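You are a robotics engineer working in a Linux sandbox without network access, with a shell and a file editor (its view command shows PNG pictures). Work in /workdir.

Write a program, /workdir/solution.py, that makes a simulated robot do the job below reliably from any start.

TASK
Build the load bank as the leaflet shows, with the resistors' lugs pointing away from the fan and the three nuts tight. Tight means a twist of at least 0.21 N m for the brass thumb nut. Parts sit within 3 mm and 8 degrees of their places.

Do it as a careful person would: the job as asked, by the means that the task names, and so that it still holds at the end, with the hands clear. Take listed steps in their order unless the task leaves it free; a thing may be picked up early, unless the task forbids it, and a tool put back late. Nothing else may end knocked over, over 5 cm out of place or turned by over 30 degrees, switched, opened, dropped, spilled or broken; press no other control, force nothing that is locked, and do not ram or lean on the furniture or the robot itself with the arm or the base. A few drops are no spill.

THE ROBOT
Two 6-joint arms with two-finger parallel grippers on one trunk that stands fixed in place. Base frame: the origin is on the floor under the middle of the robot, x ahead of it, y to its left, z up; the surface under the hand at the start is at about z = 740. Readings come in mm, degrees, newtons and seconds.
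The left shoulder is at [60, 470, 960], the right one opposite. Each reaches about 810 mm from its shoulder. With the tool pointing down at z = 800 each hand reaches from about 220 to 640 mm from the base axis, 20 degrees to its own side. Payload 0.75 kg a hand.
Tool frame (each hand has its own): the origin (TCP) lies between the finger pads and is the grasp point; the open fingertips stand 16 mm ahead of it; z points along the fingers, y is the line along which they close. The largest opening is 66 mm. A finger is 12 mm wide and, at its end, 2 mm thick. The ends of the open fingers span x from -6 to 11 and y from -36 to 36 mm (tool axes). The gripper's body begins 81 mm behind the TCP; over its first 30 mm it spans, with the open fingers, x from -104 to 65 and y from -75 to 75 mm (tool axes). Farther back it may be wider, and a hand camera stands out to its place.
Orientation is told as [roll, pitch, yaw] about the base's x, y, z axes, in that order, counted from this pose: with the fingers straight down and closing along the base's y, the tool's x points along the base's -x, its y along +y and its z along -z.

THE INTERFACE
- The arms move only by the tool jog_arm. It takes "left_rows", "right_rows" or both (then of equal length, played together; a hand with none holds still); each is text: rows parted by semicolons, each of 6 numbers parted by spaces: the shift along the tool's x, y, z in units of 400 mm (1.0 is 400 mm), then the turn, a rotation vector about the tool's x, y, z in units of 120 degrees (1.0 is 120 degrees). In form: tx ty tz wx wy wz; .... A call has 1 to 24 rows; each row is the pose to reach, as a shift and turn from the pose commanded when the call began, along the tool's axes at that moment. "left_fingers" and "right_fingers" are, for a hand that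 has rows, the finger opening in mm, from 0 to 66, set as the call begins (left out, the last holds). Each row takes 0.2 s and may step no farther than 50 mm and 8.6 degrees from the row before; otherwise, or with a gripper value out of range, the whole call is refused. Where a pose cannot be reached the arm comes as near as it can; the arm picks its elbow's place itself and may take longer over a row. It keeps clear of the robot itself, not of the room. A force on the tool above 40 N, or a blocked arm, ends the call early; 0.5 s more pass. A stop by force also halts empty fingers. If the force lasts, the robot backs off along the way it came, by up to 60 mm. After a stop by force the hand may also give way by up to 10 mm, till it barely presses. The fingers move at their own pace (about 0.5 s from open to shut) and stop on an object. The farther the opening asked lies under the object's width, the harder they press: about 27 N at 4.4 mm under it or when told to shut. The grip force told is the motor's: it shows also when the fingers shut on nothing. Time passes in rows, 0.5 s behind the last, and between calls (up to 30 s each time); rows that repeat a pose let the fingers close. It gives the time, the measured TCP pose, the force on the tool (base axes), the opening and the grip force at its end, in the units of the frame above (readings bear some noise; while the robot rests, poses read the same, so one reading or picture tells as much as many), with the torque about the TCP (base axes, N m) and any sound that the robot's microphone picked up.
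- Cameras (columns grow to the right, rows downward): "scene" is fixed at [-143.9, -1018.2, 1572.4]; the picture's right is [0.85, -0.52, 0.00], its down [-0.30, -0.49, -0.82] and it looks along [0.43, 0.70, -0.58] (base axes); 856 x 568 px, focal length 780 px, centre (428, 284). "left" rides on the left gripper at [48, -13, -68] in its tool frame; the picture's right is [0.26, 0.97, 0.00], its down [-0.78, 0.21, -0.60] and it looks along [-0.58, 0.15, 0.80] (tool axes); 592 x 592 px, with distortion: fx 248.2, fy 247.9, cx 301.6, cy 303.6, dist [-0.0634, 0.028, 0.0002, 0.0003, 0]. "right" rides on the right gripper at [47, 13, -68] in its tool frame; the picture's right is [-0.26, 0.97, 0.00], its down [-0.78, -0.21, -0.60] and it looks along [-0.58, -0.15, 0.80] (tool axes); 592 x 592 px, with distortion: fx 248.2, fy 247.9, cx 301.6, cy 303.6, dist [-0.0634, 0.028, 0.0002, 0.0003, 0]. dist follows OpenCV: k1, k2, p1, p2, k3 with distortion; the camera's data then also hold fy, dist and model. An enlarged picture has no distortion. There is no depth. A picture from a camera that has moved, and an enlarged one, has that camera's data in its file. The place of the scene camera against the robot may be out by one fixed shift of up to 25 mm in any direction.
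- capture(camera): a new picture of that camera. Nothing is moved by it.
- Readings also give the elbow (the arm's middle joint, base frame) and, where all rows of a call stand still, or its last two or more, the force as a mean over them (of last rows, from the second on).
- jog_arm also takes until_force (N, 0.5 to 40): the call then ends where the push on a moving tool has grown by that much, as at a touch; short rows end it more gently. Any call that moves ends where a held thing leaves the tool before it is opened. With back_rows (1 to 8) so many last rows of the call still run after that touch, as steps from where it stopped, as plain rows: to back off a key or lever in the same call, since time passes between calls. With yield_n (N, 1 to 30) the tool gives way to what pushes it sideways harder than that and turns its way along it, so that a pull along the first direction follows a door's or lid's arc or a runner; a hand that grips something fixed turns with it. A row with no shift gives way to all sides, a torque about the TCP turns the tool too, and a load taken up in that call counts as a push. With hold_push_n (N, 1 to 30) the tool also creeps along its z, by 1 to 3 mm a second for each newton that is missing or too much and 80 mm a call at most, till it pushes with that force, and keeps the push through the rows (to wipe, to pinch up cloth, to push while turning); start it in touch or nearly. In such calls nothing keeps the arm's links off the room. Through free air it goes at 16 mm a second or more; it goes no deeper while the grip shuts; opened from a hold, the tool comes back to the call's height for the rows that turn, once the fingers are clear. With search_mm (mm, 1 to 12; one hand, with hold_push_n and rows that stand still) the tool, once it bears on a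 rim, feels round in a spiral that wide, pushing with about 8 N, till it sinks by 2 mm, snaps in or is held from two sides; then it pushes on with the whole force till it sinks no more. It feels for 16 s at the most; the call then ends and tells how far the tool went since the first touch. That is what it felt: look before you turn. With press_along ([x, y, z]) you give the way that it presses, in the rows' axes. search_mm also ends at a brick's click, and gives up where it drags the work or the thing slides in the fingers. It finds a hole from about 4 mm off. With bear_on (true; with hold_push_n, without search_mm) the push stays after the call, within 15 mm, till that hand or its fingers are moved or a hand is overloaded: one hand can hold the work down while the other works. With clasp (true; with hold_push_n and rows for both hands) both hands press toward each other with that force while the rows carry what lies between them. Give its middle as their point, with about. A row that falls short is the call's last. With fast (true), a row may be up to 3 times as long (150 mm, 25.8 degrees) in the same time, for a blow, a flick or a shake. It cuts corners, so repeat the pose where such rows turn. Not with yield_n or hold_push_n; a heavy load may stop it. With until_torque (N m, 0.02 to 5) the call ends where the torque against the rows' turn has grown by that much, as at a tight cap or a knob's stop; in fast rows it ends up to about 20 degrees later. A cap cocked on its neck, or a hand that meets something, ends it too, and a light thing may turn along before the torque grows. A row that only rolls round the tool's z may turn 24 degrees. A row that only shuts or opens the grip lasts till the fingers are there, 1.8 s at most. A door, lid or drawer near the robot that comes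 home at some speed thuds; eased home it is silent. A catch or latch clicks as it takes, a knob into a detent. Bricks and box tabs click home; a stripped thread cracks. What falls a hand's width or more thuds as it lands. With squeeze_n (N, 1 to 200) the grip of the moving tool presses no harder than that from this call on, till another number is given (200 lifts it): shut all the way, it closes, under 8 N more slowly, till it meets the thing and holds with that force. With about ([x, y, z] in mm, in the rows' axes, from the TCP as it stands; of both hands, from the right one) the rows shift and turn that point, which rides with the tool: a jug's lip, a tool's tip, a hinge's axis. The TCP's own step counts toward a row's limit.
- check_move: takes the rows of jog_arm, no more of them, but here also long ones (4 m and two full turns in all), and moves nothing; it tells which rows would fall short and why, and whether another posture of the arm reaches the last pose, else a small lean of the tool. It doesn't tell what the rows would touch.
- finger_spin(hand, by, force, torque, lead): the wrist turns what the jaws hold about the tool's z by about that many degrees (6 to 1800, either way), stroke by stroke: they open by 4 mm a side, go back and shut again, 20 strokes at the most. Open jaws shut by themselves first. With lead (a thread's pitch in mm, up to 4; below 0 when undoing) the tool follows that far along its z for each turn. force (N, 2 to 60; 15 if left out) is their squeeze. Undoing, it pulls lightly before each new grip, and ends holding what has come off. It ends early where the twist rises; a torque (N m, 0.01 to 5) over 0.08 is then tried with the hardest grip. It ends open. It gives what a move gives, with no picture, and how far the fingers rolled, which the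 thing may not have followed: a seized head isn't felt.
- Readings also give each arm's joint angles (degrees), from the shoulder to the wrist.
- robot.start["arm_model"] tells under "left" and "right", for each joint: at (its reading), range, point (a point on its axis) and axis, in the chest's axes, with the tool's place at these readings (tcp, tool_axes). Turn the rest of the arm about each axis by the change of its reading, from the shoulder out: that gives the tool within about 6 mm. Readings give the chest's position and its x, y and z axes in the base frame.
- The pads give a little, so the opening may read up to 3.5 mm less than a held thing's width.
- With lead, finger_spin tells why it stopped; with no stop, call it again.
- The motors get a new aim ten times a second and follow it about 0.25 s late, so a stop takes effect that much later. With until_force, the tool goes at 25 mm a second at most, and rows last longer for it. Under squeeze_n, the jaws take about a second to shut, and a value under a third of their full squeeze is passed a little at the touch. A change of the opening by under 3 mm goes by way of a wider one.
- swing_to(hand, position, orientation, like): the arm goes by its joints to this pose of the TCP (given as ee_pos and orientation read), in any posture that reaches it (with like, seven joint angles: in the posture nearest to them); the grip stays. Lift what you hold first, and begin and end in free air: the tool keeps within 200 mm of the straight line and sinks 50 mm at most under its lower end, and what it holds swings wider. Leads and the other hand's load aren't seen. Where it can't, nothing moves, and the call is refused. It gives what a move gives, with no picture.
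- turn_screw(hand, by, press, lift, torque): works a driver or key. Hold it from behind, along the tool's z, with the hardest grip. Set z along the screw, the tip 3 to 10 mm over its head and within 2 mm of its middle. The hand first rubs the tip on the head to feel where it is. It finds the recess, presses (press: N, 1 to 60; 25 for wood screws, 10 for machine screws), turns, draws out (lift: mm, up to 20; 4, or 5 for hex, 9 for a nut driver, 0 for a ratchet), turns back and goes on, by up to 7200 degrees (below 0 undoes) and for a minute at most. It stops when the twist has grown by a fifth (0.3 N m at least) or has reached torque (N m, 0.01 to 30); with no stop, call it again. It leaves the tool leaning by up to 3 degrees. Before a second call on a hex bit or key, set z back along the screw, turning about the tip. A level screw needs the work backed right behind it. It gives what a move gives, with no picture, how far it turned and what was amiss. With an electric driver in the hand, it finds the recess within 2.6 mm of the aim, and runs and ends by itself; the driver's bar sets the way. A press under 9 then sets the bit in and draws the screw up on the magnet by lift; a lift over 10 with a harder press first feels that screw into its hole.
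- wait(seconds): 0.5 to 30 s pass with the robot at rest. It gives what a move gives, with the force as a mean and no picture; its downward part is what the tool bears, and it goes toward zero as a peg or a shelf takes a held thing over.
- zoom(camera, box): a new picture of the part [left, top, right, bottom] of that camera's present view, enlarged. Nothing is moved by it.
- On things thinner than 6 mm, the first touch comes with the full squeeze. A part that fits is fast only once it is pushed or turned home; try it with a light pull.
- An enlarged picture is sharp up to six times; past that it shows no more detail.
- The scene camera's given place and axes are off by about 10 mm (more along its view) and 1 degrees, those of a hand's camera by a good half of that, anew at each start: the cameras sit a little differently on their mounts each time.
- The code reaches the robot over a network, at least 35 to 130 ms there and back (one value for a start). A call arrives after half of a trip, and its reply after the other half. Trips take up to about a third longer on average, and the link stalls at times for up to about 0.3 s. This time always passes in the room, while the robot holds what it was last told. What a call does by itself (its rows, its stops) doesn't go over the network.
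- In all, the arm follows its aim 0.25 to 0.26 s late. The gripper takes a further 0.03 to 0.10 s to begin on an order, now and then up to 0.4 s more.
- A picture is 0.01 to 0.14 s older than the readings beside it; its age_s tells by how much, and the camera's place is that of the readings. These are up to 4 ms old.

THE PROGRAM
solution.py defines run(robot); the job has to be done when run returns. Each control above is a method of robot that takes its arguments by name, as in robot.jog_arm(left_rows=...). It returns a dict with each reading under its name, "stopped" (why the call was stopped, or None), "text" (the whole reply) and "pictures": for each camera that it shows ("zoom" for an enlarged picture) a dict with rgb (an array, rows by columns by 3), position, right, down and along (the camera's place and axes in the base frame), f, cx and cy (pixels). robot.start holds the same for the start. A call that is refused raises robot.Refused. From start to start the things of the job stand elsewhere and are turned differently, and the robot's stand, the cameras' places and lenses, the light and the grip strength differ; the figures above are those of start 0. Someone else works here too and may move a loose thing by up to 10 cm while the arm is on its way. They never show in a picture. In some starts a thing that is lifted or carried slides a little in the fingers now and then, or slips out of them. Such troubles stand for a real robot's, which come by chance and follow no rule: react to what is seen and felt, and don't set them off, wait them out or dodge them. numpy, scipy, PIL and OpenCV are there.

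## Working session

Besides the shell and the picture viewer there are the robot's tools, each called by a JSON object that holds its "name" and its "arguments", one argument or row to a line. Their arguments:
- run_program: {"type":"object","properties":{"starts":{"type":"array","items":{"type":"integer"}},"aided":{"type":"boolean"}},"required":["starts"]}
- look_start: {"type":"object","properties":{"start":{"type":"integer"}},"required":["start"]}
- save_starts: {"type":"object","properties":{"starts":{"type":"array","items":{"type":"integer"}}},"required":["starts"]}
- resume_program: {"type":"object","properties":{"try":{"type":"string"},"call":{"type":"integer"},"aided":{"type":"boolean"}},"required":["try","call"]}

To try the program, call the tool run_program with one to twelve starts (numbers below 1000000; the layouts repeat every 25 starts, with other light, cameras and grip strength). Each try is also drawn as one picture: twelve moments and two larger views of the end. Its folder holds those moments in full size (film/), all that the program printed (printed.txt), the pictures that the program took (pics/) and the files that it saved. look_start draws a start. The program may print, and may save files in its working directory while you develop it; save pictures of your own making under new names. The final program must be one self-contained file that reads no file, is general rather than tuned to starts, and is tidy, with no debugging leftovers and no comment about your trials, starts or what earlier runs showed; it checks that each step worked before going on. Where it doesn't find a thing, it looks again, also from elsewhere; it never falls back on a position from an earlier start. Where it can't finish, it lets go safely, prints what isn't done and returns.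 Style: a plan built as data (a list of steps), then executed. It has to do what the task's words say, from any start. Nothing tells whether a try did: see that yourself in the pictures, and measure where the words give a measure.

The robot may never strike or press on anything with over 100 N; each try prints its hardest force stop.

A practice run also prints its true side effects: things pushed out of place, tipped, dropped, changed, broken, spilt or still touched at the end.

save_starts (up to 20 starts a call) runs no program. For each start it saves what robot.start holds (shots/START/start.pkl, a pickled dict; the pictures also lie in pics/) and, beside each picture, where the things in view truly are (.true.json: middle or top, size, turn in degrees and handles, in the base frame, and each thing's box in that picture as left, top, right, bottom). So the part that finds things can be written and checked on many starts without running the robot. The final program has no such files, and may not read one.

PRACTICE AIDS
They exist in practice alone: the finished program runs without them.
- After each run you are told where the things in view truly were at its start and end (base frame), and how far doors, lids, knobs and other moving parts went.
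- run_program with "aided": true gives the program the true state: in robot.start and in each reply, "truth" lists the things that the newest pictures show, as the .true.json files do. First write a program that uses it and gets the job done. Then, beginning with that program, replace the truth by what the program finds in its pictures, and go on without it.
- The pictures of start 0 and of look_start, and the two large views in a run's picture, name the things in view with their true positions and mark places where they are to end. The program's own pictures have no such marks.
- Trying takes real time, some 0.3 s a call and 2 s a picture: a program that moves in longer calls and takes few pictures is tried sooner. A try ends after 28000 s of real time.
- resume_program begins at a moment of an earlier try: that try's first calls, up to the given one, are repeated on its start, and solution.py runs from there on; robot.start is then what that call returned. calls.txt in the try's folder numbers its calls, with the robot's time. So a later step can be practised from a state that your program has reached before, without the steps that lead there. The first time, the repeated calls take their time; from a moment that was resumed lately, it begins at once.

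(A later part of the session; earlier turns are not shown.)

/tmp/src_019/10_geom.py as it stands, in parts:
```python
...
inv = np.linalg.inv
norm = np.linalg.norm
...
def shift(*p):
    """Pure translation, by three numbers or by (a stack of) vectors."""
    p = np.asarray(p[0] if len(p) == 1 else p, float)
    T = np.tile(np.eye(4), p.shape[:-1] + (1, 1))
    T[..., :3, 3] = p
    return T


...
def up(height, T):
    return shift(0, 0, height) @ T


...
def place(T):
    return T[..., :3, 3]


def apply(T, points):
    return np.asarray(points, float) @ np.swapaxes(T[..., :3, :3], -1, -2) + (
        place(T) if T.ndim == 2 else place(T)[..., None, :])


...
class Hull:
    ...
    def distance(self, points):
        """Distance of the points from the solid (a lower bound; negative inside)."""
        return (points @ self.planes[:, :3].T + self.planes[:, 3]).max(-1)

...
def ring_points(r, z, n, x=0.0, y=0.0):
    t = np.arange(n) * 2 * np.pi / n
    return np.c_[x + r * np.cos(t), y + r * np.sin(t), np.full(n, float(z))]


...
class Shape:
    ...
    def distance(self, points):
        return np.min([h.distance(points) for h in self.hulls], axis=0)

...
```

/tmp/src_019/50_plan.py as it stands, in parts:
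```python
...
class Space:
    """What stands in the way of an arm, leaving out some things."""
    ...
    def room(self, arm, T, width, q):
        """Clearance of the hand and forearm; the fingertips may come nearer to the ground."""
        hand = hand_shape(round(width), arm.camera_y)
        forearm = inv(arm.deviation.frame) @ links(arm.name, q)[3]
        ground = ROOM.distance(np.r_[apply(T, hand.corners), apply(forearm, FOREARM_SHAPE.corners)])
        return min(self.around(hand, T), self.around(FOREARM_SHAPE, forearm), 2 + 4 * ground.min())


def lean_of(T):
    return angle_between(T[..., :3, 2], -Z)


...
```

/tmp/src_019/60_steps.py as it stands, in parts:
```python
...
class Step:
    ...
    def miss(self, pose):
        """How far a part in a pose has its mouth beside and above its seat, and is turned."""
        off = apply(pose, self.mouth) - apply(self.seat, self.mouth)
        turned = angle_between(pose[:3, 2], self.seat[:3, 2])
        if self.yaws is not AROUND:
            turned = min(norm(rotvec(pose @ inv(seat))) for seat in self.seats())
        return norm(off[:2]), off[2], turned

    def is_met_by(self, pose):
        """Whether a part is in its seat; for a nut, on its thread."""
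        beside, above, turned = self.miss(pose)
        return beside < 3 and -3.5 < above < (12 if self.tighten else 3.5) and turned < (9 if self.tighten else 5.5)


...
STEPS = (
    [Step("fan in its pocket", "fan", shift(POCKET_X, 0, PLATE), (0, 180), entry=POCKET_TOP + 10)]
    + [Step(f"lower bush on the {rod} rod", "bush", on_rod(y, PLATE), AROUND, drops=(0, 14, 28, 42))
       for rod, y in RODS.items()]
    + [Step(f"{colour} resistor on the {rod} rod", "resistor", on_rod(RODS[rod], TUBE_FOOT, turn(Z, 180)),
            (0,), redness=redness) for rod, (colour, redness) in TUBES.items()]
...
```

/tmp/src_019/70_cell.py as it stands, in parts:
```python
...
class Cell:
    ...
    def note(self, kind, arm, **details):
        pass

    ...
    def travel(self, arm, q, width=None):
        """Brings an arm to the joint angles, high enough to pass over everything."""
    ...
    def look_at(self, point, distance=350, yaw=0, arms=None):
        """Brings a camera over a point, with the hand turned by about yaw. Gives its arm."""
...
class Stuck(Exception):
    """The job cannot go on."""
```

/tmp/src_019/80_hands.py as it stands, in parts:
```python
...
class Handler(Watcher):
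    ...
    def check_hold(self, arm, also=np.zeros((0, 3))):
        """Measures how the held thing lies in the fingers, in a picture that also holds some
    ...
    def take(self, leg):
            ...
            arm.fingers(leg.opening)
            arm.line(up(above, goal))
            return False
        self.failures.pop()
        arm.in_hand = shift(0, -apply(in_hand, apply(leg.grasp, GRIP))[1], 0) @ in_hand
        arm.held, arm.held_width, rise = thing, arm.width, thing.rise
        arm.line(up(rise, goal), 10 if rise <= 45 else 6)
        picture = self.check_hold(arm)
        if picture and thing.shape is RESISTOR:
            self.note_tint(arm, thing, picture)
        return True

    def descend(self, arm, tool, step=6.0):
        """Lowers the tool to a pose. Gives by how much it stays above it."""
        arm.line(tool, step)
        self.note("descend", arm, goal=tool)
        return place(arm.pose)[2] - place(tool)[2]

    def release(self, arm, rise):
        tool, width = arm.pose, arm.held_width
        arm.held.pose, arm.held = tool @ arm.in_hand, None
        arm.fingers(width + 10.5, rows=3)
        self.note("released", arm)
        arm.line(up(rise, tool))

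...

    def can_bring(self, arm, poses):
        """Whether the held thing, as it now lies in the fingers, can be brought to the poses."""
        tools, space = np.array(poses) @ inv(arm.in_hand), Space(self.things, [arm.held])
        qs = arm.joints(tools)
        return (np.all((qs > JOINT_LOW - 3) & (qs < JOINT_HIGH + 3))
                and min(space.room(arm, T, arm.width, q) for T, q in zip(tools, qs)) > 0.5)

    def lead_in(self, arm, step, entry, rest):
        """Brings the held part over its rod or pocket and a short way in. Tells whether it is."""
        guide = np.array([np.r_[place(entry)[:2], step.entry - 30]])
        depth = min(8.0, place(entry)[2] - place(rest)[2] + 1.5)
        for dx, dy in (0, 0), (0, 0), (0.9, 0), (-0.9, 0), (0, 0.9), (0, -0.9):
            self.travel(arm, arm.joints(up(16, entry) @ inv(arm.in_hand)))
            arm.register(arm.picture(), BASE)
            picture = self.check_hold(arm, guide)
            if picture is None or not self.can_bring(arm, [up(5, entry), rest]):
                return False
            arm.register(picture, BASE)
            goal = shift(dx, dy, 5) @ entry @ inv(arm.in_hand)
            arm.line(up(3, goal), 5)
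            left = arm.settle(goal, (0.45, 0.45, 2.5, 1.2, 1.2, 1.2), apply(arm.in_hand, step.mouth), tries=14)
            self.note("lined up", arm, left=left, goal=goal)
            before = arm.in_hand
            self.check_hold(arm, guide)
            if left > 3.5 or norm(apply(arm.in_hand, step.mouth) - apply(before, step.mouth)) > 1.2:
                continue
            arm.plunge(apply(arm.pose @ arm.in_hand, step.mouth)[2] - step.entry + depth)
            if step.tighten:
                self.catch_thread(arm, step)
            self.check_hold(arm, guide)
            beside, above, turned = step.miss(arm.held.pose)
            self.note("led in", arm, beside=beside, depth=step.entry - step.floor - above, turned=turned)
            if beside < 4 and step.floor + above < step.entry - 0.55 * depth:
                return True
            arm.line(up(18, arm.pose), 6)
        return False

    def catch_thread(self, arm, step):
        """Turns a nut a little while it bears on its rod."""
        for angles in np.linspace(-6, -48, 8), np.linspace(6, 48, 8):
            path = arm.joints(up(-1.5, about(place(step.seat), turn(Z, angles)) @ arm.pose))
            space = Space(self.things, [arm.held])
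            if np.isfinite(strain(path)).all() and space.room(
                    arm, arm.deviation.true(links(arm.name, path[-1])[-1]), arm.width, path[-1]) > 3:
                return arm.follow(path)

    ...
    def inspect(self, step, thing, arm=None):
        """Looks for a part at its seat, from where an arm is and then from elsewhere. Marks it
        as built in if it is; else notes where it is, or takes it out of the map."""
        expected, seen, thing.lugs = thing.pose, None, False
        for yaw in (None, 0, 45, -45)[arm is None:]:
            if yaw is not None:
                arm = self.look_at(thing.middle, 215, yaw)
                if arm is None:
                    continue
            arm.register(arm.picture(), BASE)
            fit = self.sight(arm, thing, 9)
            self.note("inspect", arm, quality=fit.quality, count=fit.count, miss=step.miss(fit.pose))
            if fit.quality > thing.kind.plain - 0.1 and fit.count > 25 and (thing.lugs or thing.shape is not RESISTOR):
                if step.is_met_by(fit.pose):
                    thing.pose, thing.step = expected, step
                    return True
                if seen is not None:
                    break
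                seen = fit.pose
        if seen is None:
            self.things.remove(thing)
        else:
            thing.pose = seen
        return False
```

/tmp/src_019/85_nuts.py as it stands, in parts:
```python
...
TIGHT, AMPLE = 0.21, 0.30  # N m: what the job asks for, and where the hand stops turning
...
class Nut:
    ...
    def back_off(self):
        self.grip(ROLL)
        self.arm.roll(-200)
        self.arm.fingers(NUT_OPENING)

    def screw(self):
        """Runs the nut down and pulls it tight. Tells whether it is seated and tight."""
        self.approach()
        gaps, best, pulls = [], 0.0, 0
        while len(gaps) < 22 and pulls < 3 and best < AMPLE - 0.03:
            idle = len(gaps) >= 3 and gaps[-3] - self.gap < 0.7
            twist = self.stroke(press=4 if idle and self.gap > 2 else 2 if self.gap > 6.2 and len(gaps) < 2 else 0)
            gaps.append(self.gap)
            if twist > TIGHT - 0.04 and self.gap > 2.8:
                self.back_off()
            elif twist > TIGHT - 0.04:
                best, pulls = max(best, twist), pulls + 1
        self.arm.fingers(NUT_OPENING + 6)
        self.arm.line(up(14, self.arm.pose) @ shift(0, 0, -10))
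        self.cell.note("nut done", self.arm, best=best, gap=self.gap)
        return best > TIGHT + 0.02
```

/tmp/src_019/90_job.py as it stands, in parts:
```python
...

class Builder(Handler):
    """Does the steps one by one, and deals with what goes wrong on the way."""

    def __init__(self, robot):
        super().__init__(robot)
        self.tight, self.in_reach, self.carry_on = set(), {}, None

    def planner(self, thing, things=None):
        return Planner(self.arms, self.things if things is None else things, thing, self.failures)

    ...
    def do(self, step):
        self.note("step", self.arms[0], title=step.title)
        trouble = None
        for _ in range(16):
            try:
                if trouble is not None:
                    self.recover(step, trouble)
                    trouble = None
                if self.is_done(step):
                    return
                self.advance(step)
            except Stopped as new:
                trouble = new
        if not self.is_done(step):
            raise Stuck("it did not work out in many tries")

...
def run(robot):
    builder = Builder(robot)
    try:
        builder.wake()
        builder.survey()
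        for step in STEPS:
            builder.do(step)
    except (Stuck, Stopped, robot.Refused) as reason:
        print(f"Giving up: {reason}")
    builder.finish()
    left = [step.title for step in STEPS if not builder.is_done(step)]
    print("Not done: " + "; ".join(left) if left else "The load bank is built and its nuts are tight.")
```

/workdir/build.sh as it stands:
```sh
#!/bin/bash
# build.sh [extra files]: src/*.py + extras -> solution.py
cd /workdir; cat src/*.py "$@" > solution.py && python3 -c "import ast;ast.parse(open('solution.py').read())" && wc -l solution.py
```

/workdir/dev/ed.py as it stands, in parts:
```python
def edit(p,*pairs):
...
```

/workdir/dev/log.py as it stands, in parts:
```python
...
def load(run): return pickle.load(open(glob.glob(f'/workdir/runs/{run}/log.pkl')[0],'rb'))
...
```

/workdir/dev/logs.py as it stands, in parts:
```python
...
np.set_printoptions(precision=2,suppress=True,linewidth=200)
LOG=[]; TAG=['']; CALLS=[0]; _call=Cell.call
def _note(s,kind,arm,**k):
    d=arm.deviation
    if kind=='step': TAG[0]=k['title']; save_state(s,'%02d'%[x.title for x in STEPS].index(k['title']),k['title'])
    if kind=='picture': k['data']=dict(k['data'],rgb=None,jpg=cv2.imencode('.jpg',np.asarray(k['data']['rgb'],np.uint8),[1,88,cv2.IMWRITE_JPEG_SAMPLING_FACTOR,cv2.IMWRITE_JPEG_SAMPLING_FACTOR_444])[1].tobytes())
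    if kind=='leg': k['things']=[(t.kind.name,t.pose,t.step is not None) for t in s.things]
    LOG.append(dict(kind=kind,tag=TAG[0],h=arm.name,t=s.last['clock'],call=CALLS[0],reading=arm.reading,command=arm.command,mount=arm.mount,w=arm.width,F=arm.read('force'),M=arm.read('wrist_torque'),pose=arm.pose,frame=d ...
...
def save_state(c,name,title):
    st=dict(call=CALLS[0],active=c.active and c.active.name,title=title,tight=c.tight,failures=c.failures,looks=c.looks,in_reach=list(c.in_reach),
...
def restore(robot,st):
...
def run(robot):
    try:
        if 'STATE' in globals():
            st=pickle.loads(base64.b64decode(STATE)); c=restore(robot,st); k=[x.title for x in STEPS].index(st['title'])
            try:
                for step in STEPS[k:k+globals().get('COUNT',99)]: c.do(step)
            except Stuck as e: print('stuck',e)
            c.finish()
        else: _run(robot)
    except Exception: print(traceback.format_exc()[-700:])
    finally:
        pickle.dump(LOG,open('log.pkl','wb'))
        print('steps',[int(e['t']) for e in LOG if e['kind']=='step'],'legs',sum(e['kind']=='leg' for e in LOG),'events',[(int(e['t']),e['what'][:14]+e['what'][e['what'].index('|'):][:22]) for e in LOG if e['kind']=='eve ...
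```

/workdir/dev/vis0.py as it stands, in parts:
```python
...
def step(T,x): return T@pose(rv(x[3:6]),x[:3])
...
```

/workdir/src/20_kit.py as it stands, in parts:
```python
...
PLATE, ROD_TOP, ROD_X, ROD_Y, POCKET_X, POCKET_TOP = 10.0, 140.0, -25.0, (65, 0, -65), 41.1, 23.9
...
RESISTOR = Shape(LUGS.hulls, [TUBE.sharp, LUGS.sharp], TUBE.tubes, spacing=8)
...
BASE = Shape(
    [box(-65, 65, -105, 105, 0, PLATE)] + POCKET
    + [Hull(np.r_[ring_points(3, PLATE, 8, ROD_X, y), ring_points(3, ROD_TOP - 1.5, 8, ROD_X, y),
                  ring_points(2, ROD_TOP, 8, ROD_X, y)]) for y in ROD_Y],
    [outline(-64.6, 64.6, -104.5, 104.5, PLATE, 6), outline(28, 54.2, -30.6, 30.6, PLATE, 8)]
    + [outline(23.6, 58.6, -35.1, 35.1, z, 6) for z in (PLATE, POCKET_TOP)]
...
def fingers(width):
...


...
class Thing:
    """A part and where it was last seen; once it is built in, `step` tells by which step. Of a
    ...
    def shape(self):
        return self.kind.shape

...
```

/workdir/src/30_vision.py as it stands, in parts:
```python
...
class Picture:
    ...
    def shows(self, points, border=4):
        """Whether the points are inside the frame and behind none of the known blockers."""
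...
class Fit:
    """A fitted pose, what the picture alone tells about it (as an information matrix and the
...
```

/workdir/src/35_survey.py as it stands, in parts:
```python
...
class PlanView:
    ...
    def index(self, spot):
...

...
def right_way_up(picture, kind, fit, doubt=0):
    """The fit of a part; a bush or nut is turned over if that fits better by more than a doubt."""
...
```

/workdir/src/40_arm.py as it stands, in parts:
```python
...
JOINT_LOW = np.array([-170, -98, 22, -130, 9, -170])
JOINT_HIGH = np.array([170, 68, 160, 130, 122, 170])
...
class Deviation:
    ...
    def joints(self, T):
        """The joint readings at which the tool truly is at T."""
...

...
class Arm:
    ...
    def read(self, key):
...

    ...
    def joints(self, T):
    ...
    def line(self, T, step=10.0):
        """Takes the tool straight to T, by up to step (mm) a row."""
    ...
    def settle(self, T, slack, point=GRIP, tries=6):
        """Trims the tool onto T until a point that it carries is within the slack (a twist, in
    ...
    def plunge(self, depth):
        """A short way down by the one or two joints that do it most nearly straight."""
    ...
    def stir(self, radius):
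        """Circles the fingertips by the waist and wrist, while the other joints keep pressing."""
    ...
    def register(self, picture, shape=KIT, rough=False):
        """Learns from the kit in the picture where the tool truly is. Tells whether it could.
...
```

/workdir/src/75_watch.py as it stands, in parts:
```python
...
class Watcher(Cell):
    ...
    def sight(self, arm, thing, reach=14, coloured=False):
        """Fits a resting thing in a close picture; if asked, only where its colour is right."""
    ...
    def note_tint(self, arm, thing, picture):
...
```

```bash
cd /workdir && cp -r src /tmp/src_021 && cat > /tmp/ed1.py <<'EOF'
exec(open('/workdir/dev/ed.py').read())
edit('80_hands.py',
("""        if picture and thing.shape is RESISTOR:
            self.note_tint(arm, thing, picture)
        return True
""",
"""        if picture and thing.shape is RESISTOR:
            self.note_tint(arm, thing, picture)
        elif picture and (pose := right_way_up(picture, thing.kind, Fit(thing.pose), 8).pose) is not thing.pose:
            arm.in_hand = inv(arm.pose) @ pose
            self.note("wrong way up", arm)
            self.descend(arm, goal)
            self.release(arm, 45)
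            return False
        return True
"""),
(("    def lead_in(", "    def catch_thread("),
'''    def viewpoint(self, arm, step, entry):
        """A pose for the held part, nearly over its place, from which the rods show past it."""
        rods = [y for y in ROD_Y if step.kind.shape.hulls[0].distance(apply(inv(entry), (ROD_X, y, ROD_TOP))) < 2]
        marks = np.array([(ROD_X, y, ROD_TOP - z) for y in rods for z in (0, 5, 10)])
        options, lens = [], arm.lens
        for off in [(0, 0, 16)] + [p for r in (12, 24, 36) for z in (16, 28) for p in ring_points(r, z, 8)] * len(rods[:1]):
            pose = shift(off) @ entry
            tool = pose @ inv(arm.in_hand)
            lens.pose, lens.blockers = tool @ arm.mount, [(fingers(arm.width), tool, 2.5), (arm.held.shape, pose, 3.5)]
            hidden = 1 - lens.shows(marks, 30).mean() if rods else 0
            options.append((60 * hidden + norm(off), pose))
        options.sort(key=lambda option: option[0])
        return next((pose for _, pose in options[:12] if self.can_bring(arm, [pose], 6)), up(16, entry))

    def lead_in(self, arm, step, entry, rest):
        """Brings the held part over its rod or pocket and a short way in. Tells whether it is."""
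        def sunk():
            return step.entry - apply(arm.pose @ arm.in_hand, step.mouth)[2]

        guide = np.array([np.r_[place(entry)[:2], step.entry - 30]])
        depth = min(8.0, place(entry)[2] - place(rest)[2] + 1.5)
        slack = 0.45, 0.45, 2.5, 1.2, 1.2, min(1.2, 40 / step.kind.shape.radius)
        for dx, dy in (0, 0), (0, 0), (1.4, 0), (-1.4, 0), (0, 1.4), (0, -1.4):
            if not self.can_bring(arm, [up(5, entry), rest], -2):
                return False
            self.travel(arm, arm.joints(self.viewpoint(arm, step, entry) @ inv(arm.in_hand)))
            arm.register(arm.picture(), BASE)
            picture = self.check_hold(arm, guide)
            if picture is None or not self.can_bring(arm, [up(5, entry), rest]):
                return False
            arm.register(picture, BASE)
            goal = shift(dx, dy, 5) @ entry @ inv(arm.in_hand)
            if norm((place(goal) - place(arm.pose))[:2]) > 7:
                arm.line(up(10, goal), 6)
            arm.line(up(3, goal), 5)
            left = arm.settle(goal, slack, apply(arm.in_hand, step.mouth), tries=14)
            self.note("lined up", arm, left=left, goal=goal)
            before = arm.in_hand
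            self.check_hold(arm, guide)
            if left > 3.5 or norm(apply(arm.in_hand, step.mouth) - apply(before, step.mouth)) > 1.2:
                continue
            arm.plunge(depth - sunk())
            for radius in 1.2, 2.2:
                if sunk() < 0.6 * depth:
                    self.note("blocked", arm, sunk=sunk())
                    arm.stir(radius)
                    self.note("stirred", arm, sunk=sunk())
            if step.tighten:
                self.catch_thread(arm, step)
            self.check_hold(arm, guide)
            beside, above, turned = step.miss(arm.held.pose)
            self.note("led in", arm, beside=beside, depth=sunk(), turned=turned)
            if beside < 4 and sunk() > 0.55 * depth:
                return True
            arm.line(up(18, arm.pose), 6)
        return False

'''),
(("    def can_bring(", "    def viewpoint("),
'''    def can_bring(self, arm, poses, room=0.5):
        """Whether the held thing, as it now lies in the fingers, can be brought to the poses."""
        tools, space = np.array(poses) @ inv(arm.in_hand), Space(self.things, [arm.held])
        qs = arm.joints(tools)
        return (np.all((qs > JOINT_LOW - 3) & (qs < JOINT_HIGH + 3))
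                and min(space.room(arm, T, arm.width, q) for T, q in zip(tools, qs)) > room)

'''),
(("        expected, seen, thing.lugs =", None),
'''        expected, seen, likely, thing.lugs = thing.pose, None, False, False
        for yaw in (None, 0, 45, -45)[arm is None:]:
            if yaw is not None:
                arm = self.look_at(thing.middle, 215, yaw)
                if arm is None:
                    continue
            arm.register(arm.picture(), BASE)
            fit = self.sight(arm, thing, 9)
            self.note("inspect", arm, quality=fit.quality, count=fit.count, miss=step.miss(fit.pose))
            if fit.quality < thing.kind.plain - 0.1 or fit.count < 25:
                continue
            if thing.shape is RESISTOR and not thing.lugs:
                likely |= step.is_met_by(shift(place(fit.pose) - place(expected)) @ expected)
            elif step.is_met_by(fit.pose):
                seen, likely = None, True
                break
            elif seen is None:
                seen = fit.pose
            else:
                break
        if seen is not None:
            thing.pose = seen
        elif likely:
            thing.pose, thing.step = expected, step
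        else:
            self.things.remove(thing)
        return thing.step is step
'''))
edit('85_nuts.py',
("""        gaps, best, pulls = [], 0.0, 0
        while len(gaps) < 22 and pulls < 3 and best < AMPLE - 0.03:
""","""        gaps, best, pulls, snags = [], 0.0, 0, 0
        while len(gaps) < 22 and pulls < 3 and snags < 3 and best < AMPLE - 0.03:
"""),
("""                self.back_off()
""","""                self.back_off()
                snags += 1
"""))
edit('90_job.py',
("""        trouble = None
        for _ in range(16):
            try:
""","""        self.tight.discard(step.title)
        trouble = None
        for _ in range(16):
            if self.last["clock"] > TIME_LIMIT:
                raise Stuck("it has taken too long")
            try:
"""),
("""        for step in STEPS:
            builder.do(step)
""","""        for step in PLAN:
            builder.do(step)
"""),
("""class Builder(Handler):
""","""TIME_LIMIT = 3600.0


class Builder(Handler):
"""))
s=open('/workdir/src/60_steps.py').read().rstrip('\n')+"""
PLAN = STEPS + STEPS[-3:-1]  # the last nut may ease the first two, so they are gone over again
"""
open('/workdir/src/60_steps.py','w').write(s)
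EOF
python3 /tmp/ed1.py && python3 - <<'EOF'
s=open('/workdir/dev/logs.py').read()
s=s.replace("LOG=[]; TAG","TIME_LIMIT=2000\nLOG=[]; TAG")
s=s.replace("""if kind=='step': TAG[0]=k['title']; save_state(s,'%02d'%[x.title for x in STEPS].index(k['title']),k['title'])""","""if kind=='step':
        again=any(e['kind']=='step' and e['title']==k['title'] for e in LOG); TAG[0]=k['title']; save_state(s,'%02d'%([x.title for x in STEPS].index(k['title'])+3*again),k['title'])""")
s=s.replace("for step in STEPS[k:k+globals()","for step in PLAN[k:k+globals()")
open('/workdir/dev/logs.py','w').write(s)
EOF
cat dev/load.py dev/a19.py; ./build.sh dev/logs.py; timeout 500 python3 dev/a19.py 11 | tail -30
```

```text
import glob,pickle,sys,time
for f in sorted(glob.glob('/workdir/src/*.py')): exec(compile(open(f).read(),f,'exec'))
np.set_printoptions(precision=2,suppress=True,linewidth=200)
def draw(pic,items,label=''):
    im=cv2.resize(pic.rgb,None,fx=2,fy=2,interpolation=cv2.INTER_CUBIC)
    for k,(shape,T) in enumerate(items):
        for u in pic.edges(shape,T)[1]: cv2.circle(im,(int((u[0]*2+.5)*16),int((u[1]*2+.5)*16)),36,[(255,0,0),(0,0,255),(255,0,255)][k%3],-1,cv2.LINE_AA,4)
    cv2.putText(im,label,(8,40),0,1.3,(255,255,0),3)
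    return im
def tile(ims,cols,size,out='/workdir/pics/m.png'):
    ims=[cv2.resize(i,(size,size),interpolation=cv2.INTER_AREA) for i in ims]; ims+=[np.zeros_like(ims[0])]*(-len(ims)%cols)
    cv2.imwrite(out,np.vstack([np.hstack(ims[i:i+cols]) for i in range(0,len(ims),cols)])[...,::-1])
def given(d):
    U,_,V=np.linalg.svd(np.c_[d['right'],d['down'],d['along']]); T=shift(d['position']); T[:3,:3]=U@V; return T
def pic_of(e):
    d=dict(e['data']); d['rgb']=cv2.imdecode(np.frombuffer(d['jpg'],np.uint8),1) if d.get('jpg') else d['rgb']
    p=Picture(d,e['pose']@e['mount']); p.blockers=[(fingers(e['w']),e['pose'],1.5)]; return p
exec(open('/workdir/dev/replay.py').read()); exec(open('/workdir/dev/truthmap.py').read())
c=Mock('008_start0'); arms=[c.arms['right'],c.arms['left']]
for st in map(int,sys.argv[1:]):
    B,things=things_from(truth_of(st)); print('start',st,B,len(things))
    for a in arms: a.deviation=Deviation(a.name,shift(B))
    for step in STEPS:
        out=''; t=time.time()
        cand=[x for x in things if x.kind is step.kind and x.step is None and (step.kind.name!='bush' or (x.pose[2,2]>0)==(step.seat[2,2]>0))]
        for n in range(4):
            legs=[l for l in(Planner(arms,things,x).plan(step.goals()) for x in cand) if l]
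            if not legs: out+=' NONE'; break
            l=min(legs,key=lambda l:l.cost); cand=[l.thing]; T=l.station.pose@l.grasp; P=l.thing.pose@l.grasp
            el=[l.arm.joints(x)[2] for x in (P,up(l.thing.rise,P),T,up(l.station.rise,T))]
            out+=' | %s c%.1f lean%.0f/%.0f el%.0f,%.0f,%.0f,%.0f %s'%(l.arm.name[0],l.cost,lean_of(P),lean_of(T),*el,'drop%.0f'%(l.station.pose-step.seat)[2,3] if l.station.seat else place(l.station.pose)[:2].round())
            l.thing.pose=l.station.pose
            if l.station.seat: l.thing.pose=step.seat; l.thing.step=step; break
        print(' ',step.title[:22].ljust(22),'%4.1fs'%(time.time()-t),out)
2448 solution.py
start 11 [470. -90. 748.] 14
  fan in its pocket       0.3s  | r c0.6 lean15/15 el87,85,57,54 drop0
  lower bush on the left  1.2s  | r c0.8 lean4/30 el100,99,71,64 drop14
  lower bush on the midd  1.0s  | r c1.3 lean30/30 el52,52,89,83 drop14
  lower bush on the righ  4.3s  | l c3.6 lean0/0 el100,99,67,66 [-60. 155.] | r c1.1 lean30/30 el62,62,74,67 drop14
  green resistor on the   0.6s  | r c0.4 lean23/22 el64,61,71,55 drop0
  brown resistor on the   0.6s  | r c0.1 lean8/8 el107,104,72,54 drop0
  black resistor on the   0.6s  | l c7.1 lean22/68 el155,154,78,81 [-150.  -25.] | r c0.0 lean0/0 el96,94,79,63 drop0
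  upper bush on the left  4.0s  | r c1.2 lean15/15 el126,125,62,56 drop0
  upper bush on the midd  4.5s  | r c0.9 lean0/0 el121,120,60,54 drop0
  upper bush on the righ  2.2s  | r c0.8 lean0/0 el128,127,77,72 drop0
  tie bar over the rods   0.6s  | l c2.4 lean45/45 el76,77,55,52 drop0
  nut tight on the left   0.2s  | r c0.4 lean15/15 el74,73,59,57 drop8
  nut tight on the middl  0.0s  | r c0.2 lean8/8 el82,81,67,65 drop8
  nut tight on the right  0.0s  | l c1.3 lean5/52 el103,102,52,50 drop8
```

```bash
cd /workdir && cat > dev/d1.py <<'EOF'
exec(open('/workdir/dev/log.py').read().split("if __name__")[0])
exec(open('/workdir/dev/logs.py').read().split("def save_state")[1].join(["def save_state",""]).split("_run=run")[0]); CALLS=[0]
run=sys.argv[1]; L=load(run)
class R:
    class Refused(Exception): pass
    def __init__(s): s.start={f'{h}_{k}':v for h in('left','right') for k,v in dict(ee_pos=[300,0,1000],orientation=[0,0,0],width=30).items()}; s.start['clock']=0
for k in range(14):
    try: st=pickle.load(open(f'runs/{run}/state_%02d.pkl'%k,'rb'))
    except Exception: break
    c=restore(R(),st); step=STEPS[k]
    es=[(i,e) for i,e in enumerate(L) if e['kind']=='lined up' and e['tag']==step.title]
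    if not es: continue
    i,e=es[0]; h=L[i+2]; arm=next(a for a in c.arms if a.name==e['h']); arm.in_hand=inv(h['pose'])@h['fit']; arm.held=Thing(step.kind,h['fit']); c.last[arm.name+'_width']=e['w']
    leg=[x for x in L[:i] if x['kind']=='leg'][-1]; rest=leg['station']; seat=up(step.seat[2,3]-rest[2,3],rest); entry=up(step.entry-step.floor,seat)
    c.things=[t for t in c.things if t.step is not None or t.kind is not step.kind]
    t=time.time(); v=c.viewpoint(arm,step,entry); print(k,e['h'],'lean %.0f'%lean_of(e['pose']),place(v)-place(entry),c.can_bring(arm,[up(5,entry),rest],-2),'%.2fs'%(time.time()-t))
EOF
python3 dev/d1.py 019_start0; python3 dev/d1.py 016_start5;  python3 dev/d1.py 016_start12
```

```text
0 right lean 15 [ 0.  0. 16.] True 0.01s
1 right lean 8 [24.  0. 16.] True 0.07s
2 right lean 28 [12.  0. 16.] True 0.07s
3 right lean 31 [ 8.49  8.49 16.  ] True 0.07s
4 right lean 37 [24.  0. 16.] True 0.07s
5 right lean 0 [ 0. 24. 16.] True 0.08s
6 right lean 1 [16.97 16.97 16.  ] True 0.08s
7 right lean 7 [ 0.  0. 16.] True 0.01s
8 right lean 0 [ 0.  0. 16.] True 0.01s
9 right lean 0 [ 0.  0. 16.] True 0.01s
10 right lean 36 [ 8.49  8.49 16.  ] True 0.07s
11 right lean 7 [ 0.  0. 16.] True 0.01s
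12 right lean 15 [ 0.  0. 16.] True 0.01s
13 right lean 1 [ 0.  0. 16.] True 0.01s
0 right lean 15 [ 0.  0. 16.] True 0.01s
1 left lean 30 [12.  0. 16.] True 0.07s
2 right lean 30 [12.  0. 16.] True 0.08s
3 right lean 45 [ 0.  0. 16.] True 0.07s
4 left lean 31 [12.  0. 16.] True 0.08s
5 right lean 1 [16.97 16.97 16.  ] True 0.09s
6 right lean 0 [16.97 16.97 16.  ] True 0.08s
7 right lean 0 [ 0.  0. 16.] True 0.01s
8 right lean 0 [ 0.  0. 16.] True 0.01s
9 right lean 0 [ 0.  0. 16.] True 0.01s
10 left lean 44 [-25.46  25.46  16.  ] True 0.08s
11 right lean 1 [ 0.  0. 16.] True 0.01s
12 right lean 1 [ 0.  0. 16.] True 0.01s
13 right lean 8 [ 0.  0. 16.] True 0.01s
0 right lean 16 [ 0.  0. 16.] True 0.01s
1 left lean 30 [12.  0. 16.] True 0.07s
2 right lean 0 [24.  0. 16.] True 0.08s
3 right lean 1 [24.  0. 16.] True 0.07s
4 left lean 21 [-36.   0.  16.] True 0.08s
5 right lean 1 [ 0. 24. 16.] True 0.07s
6 right lean 23 [16.97 16.97 16.  ] True 0.08s
7 right lean 8 [ 0.  0. 16.] True 0.01s
8 right lean 1 [ 0.  0. 16.] True 0.01s
9 right lean 1 [ 0.  0. 16.] True 0.01s
10 left lean 37 [-25.46  25.46  16.  ] True 0.07s
11 right lean 6 [ 0.  0. 16.] True 0.01s
12 right lean 30 [ 0.  0. 16.] True 0.01s
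13 left lean 45 [ 0.  0. 16.] True 0.01s
```

```bash
cd /workdir && ./build.sh dev/logs.py && df -h /workdir | tail -1
```

```text
2448 solution.py
/dev/vda        252G  2.4G   79G   3% /
```

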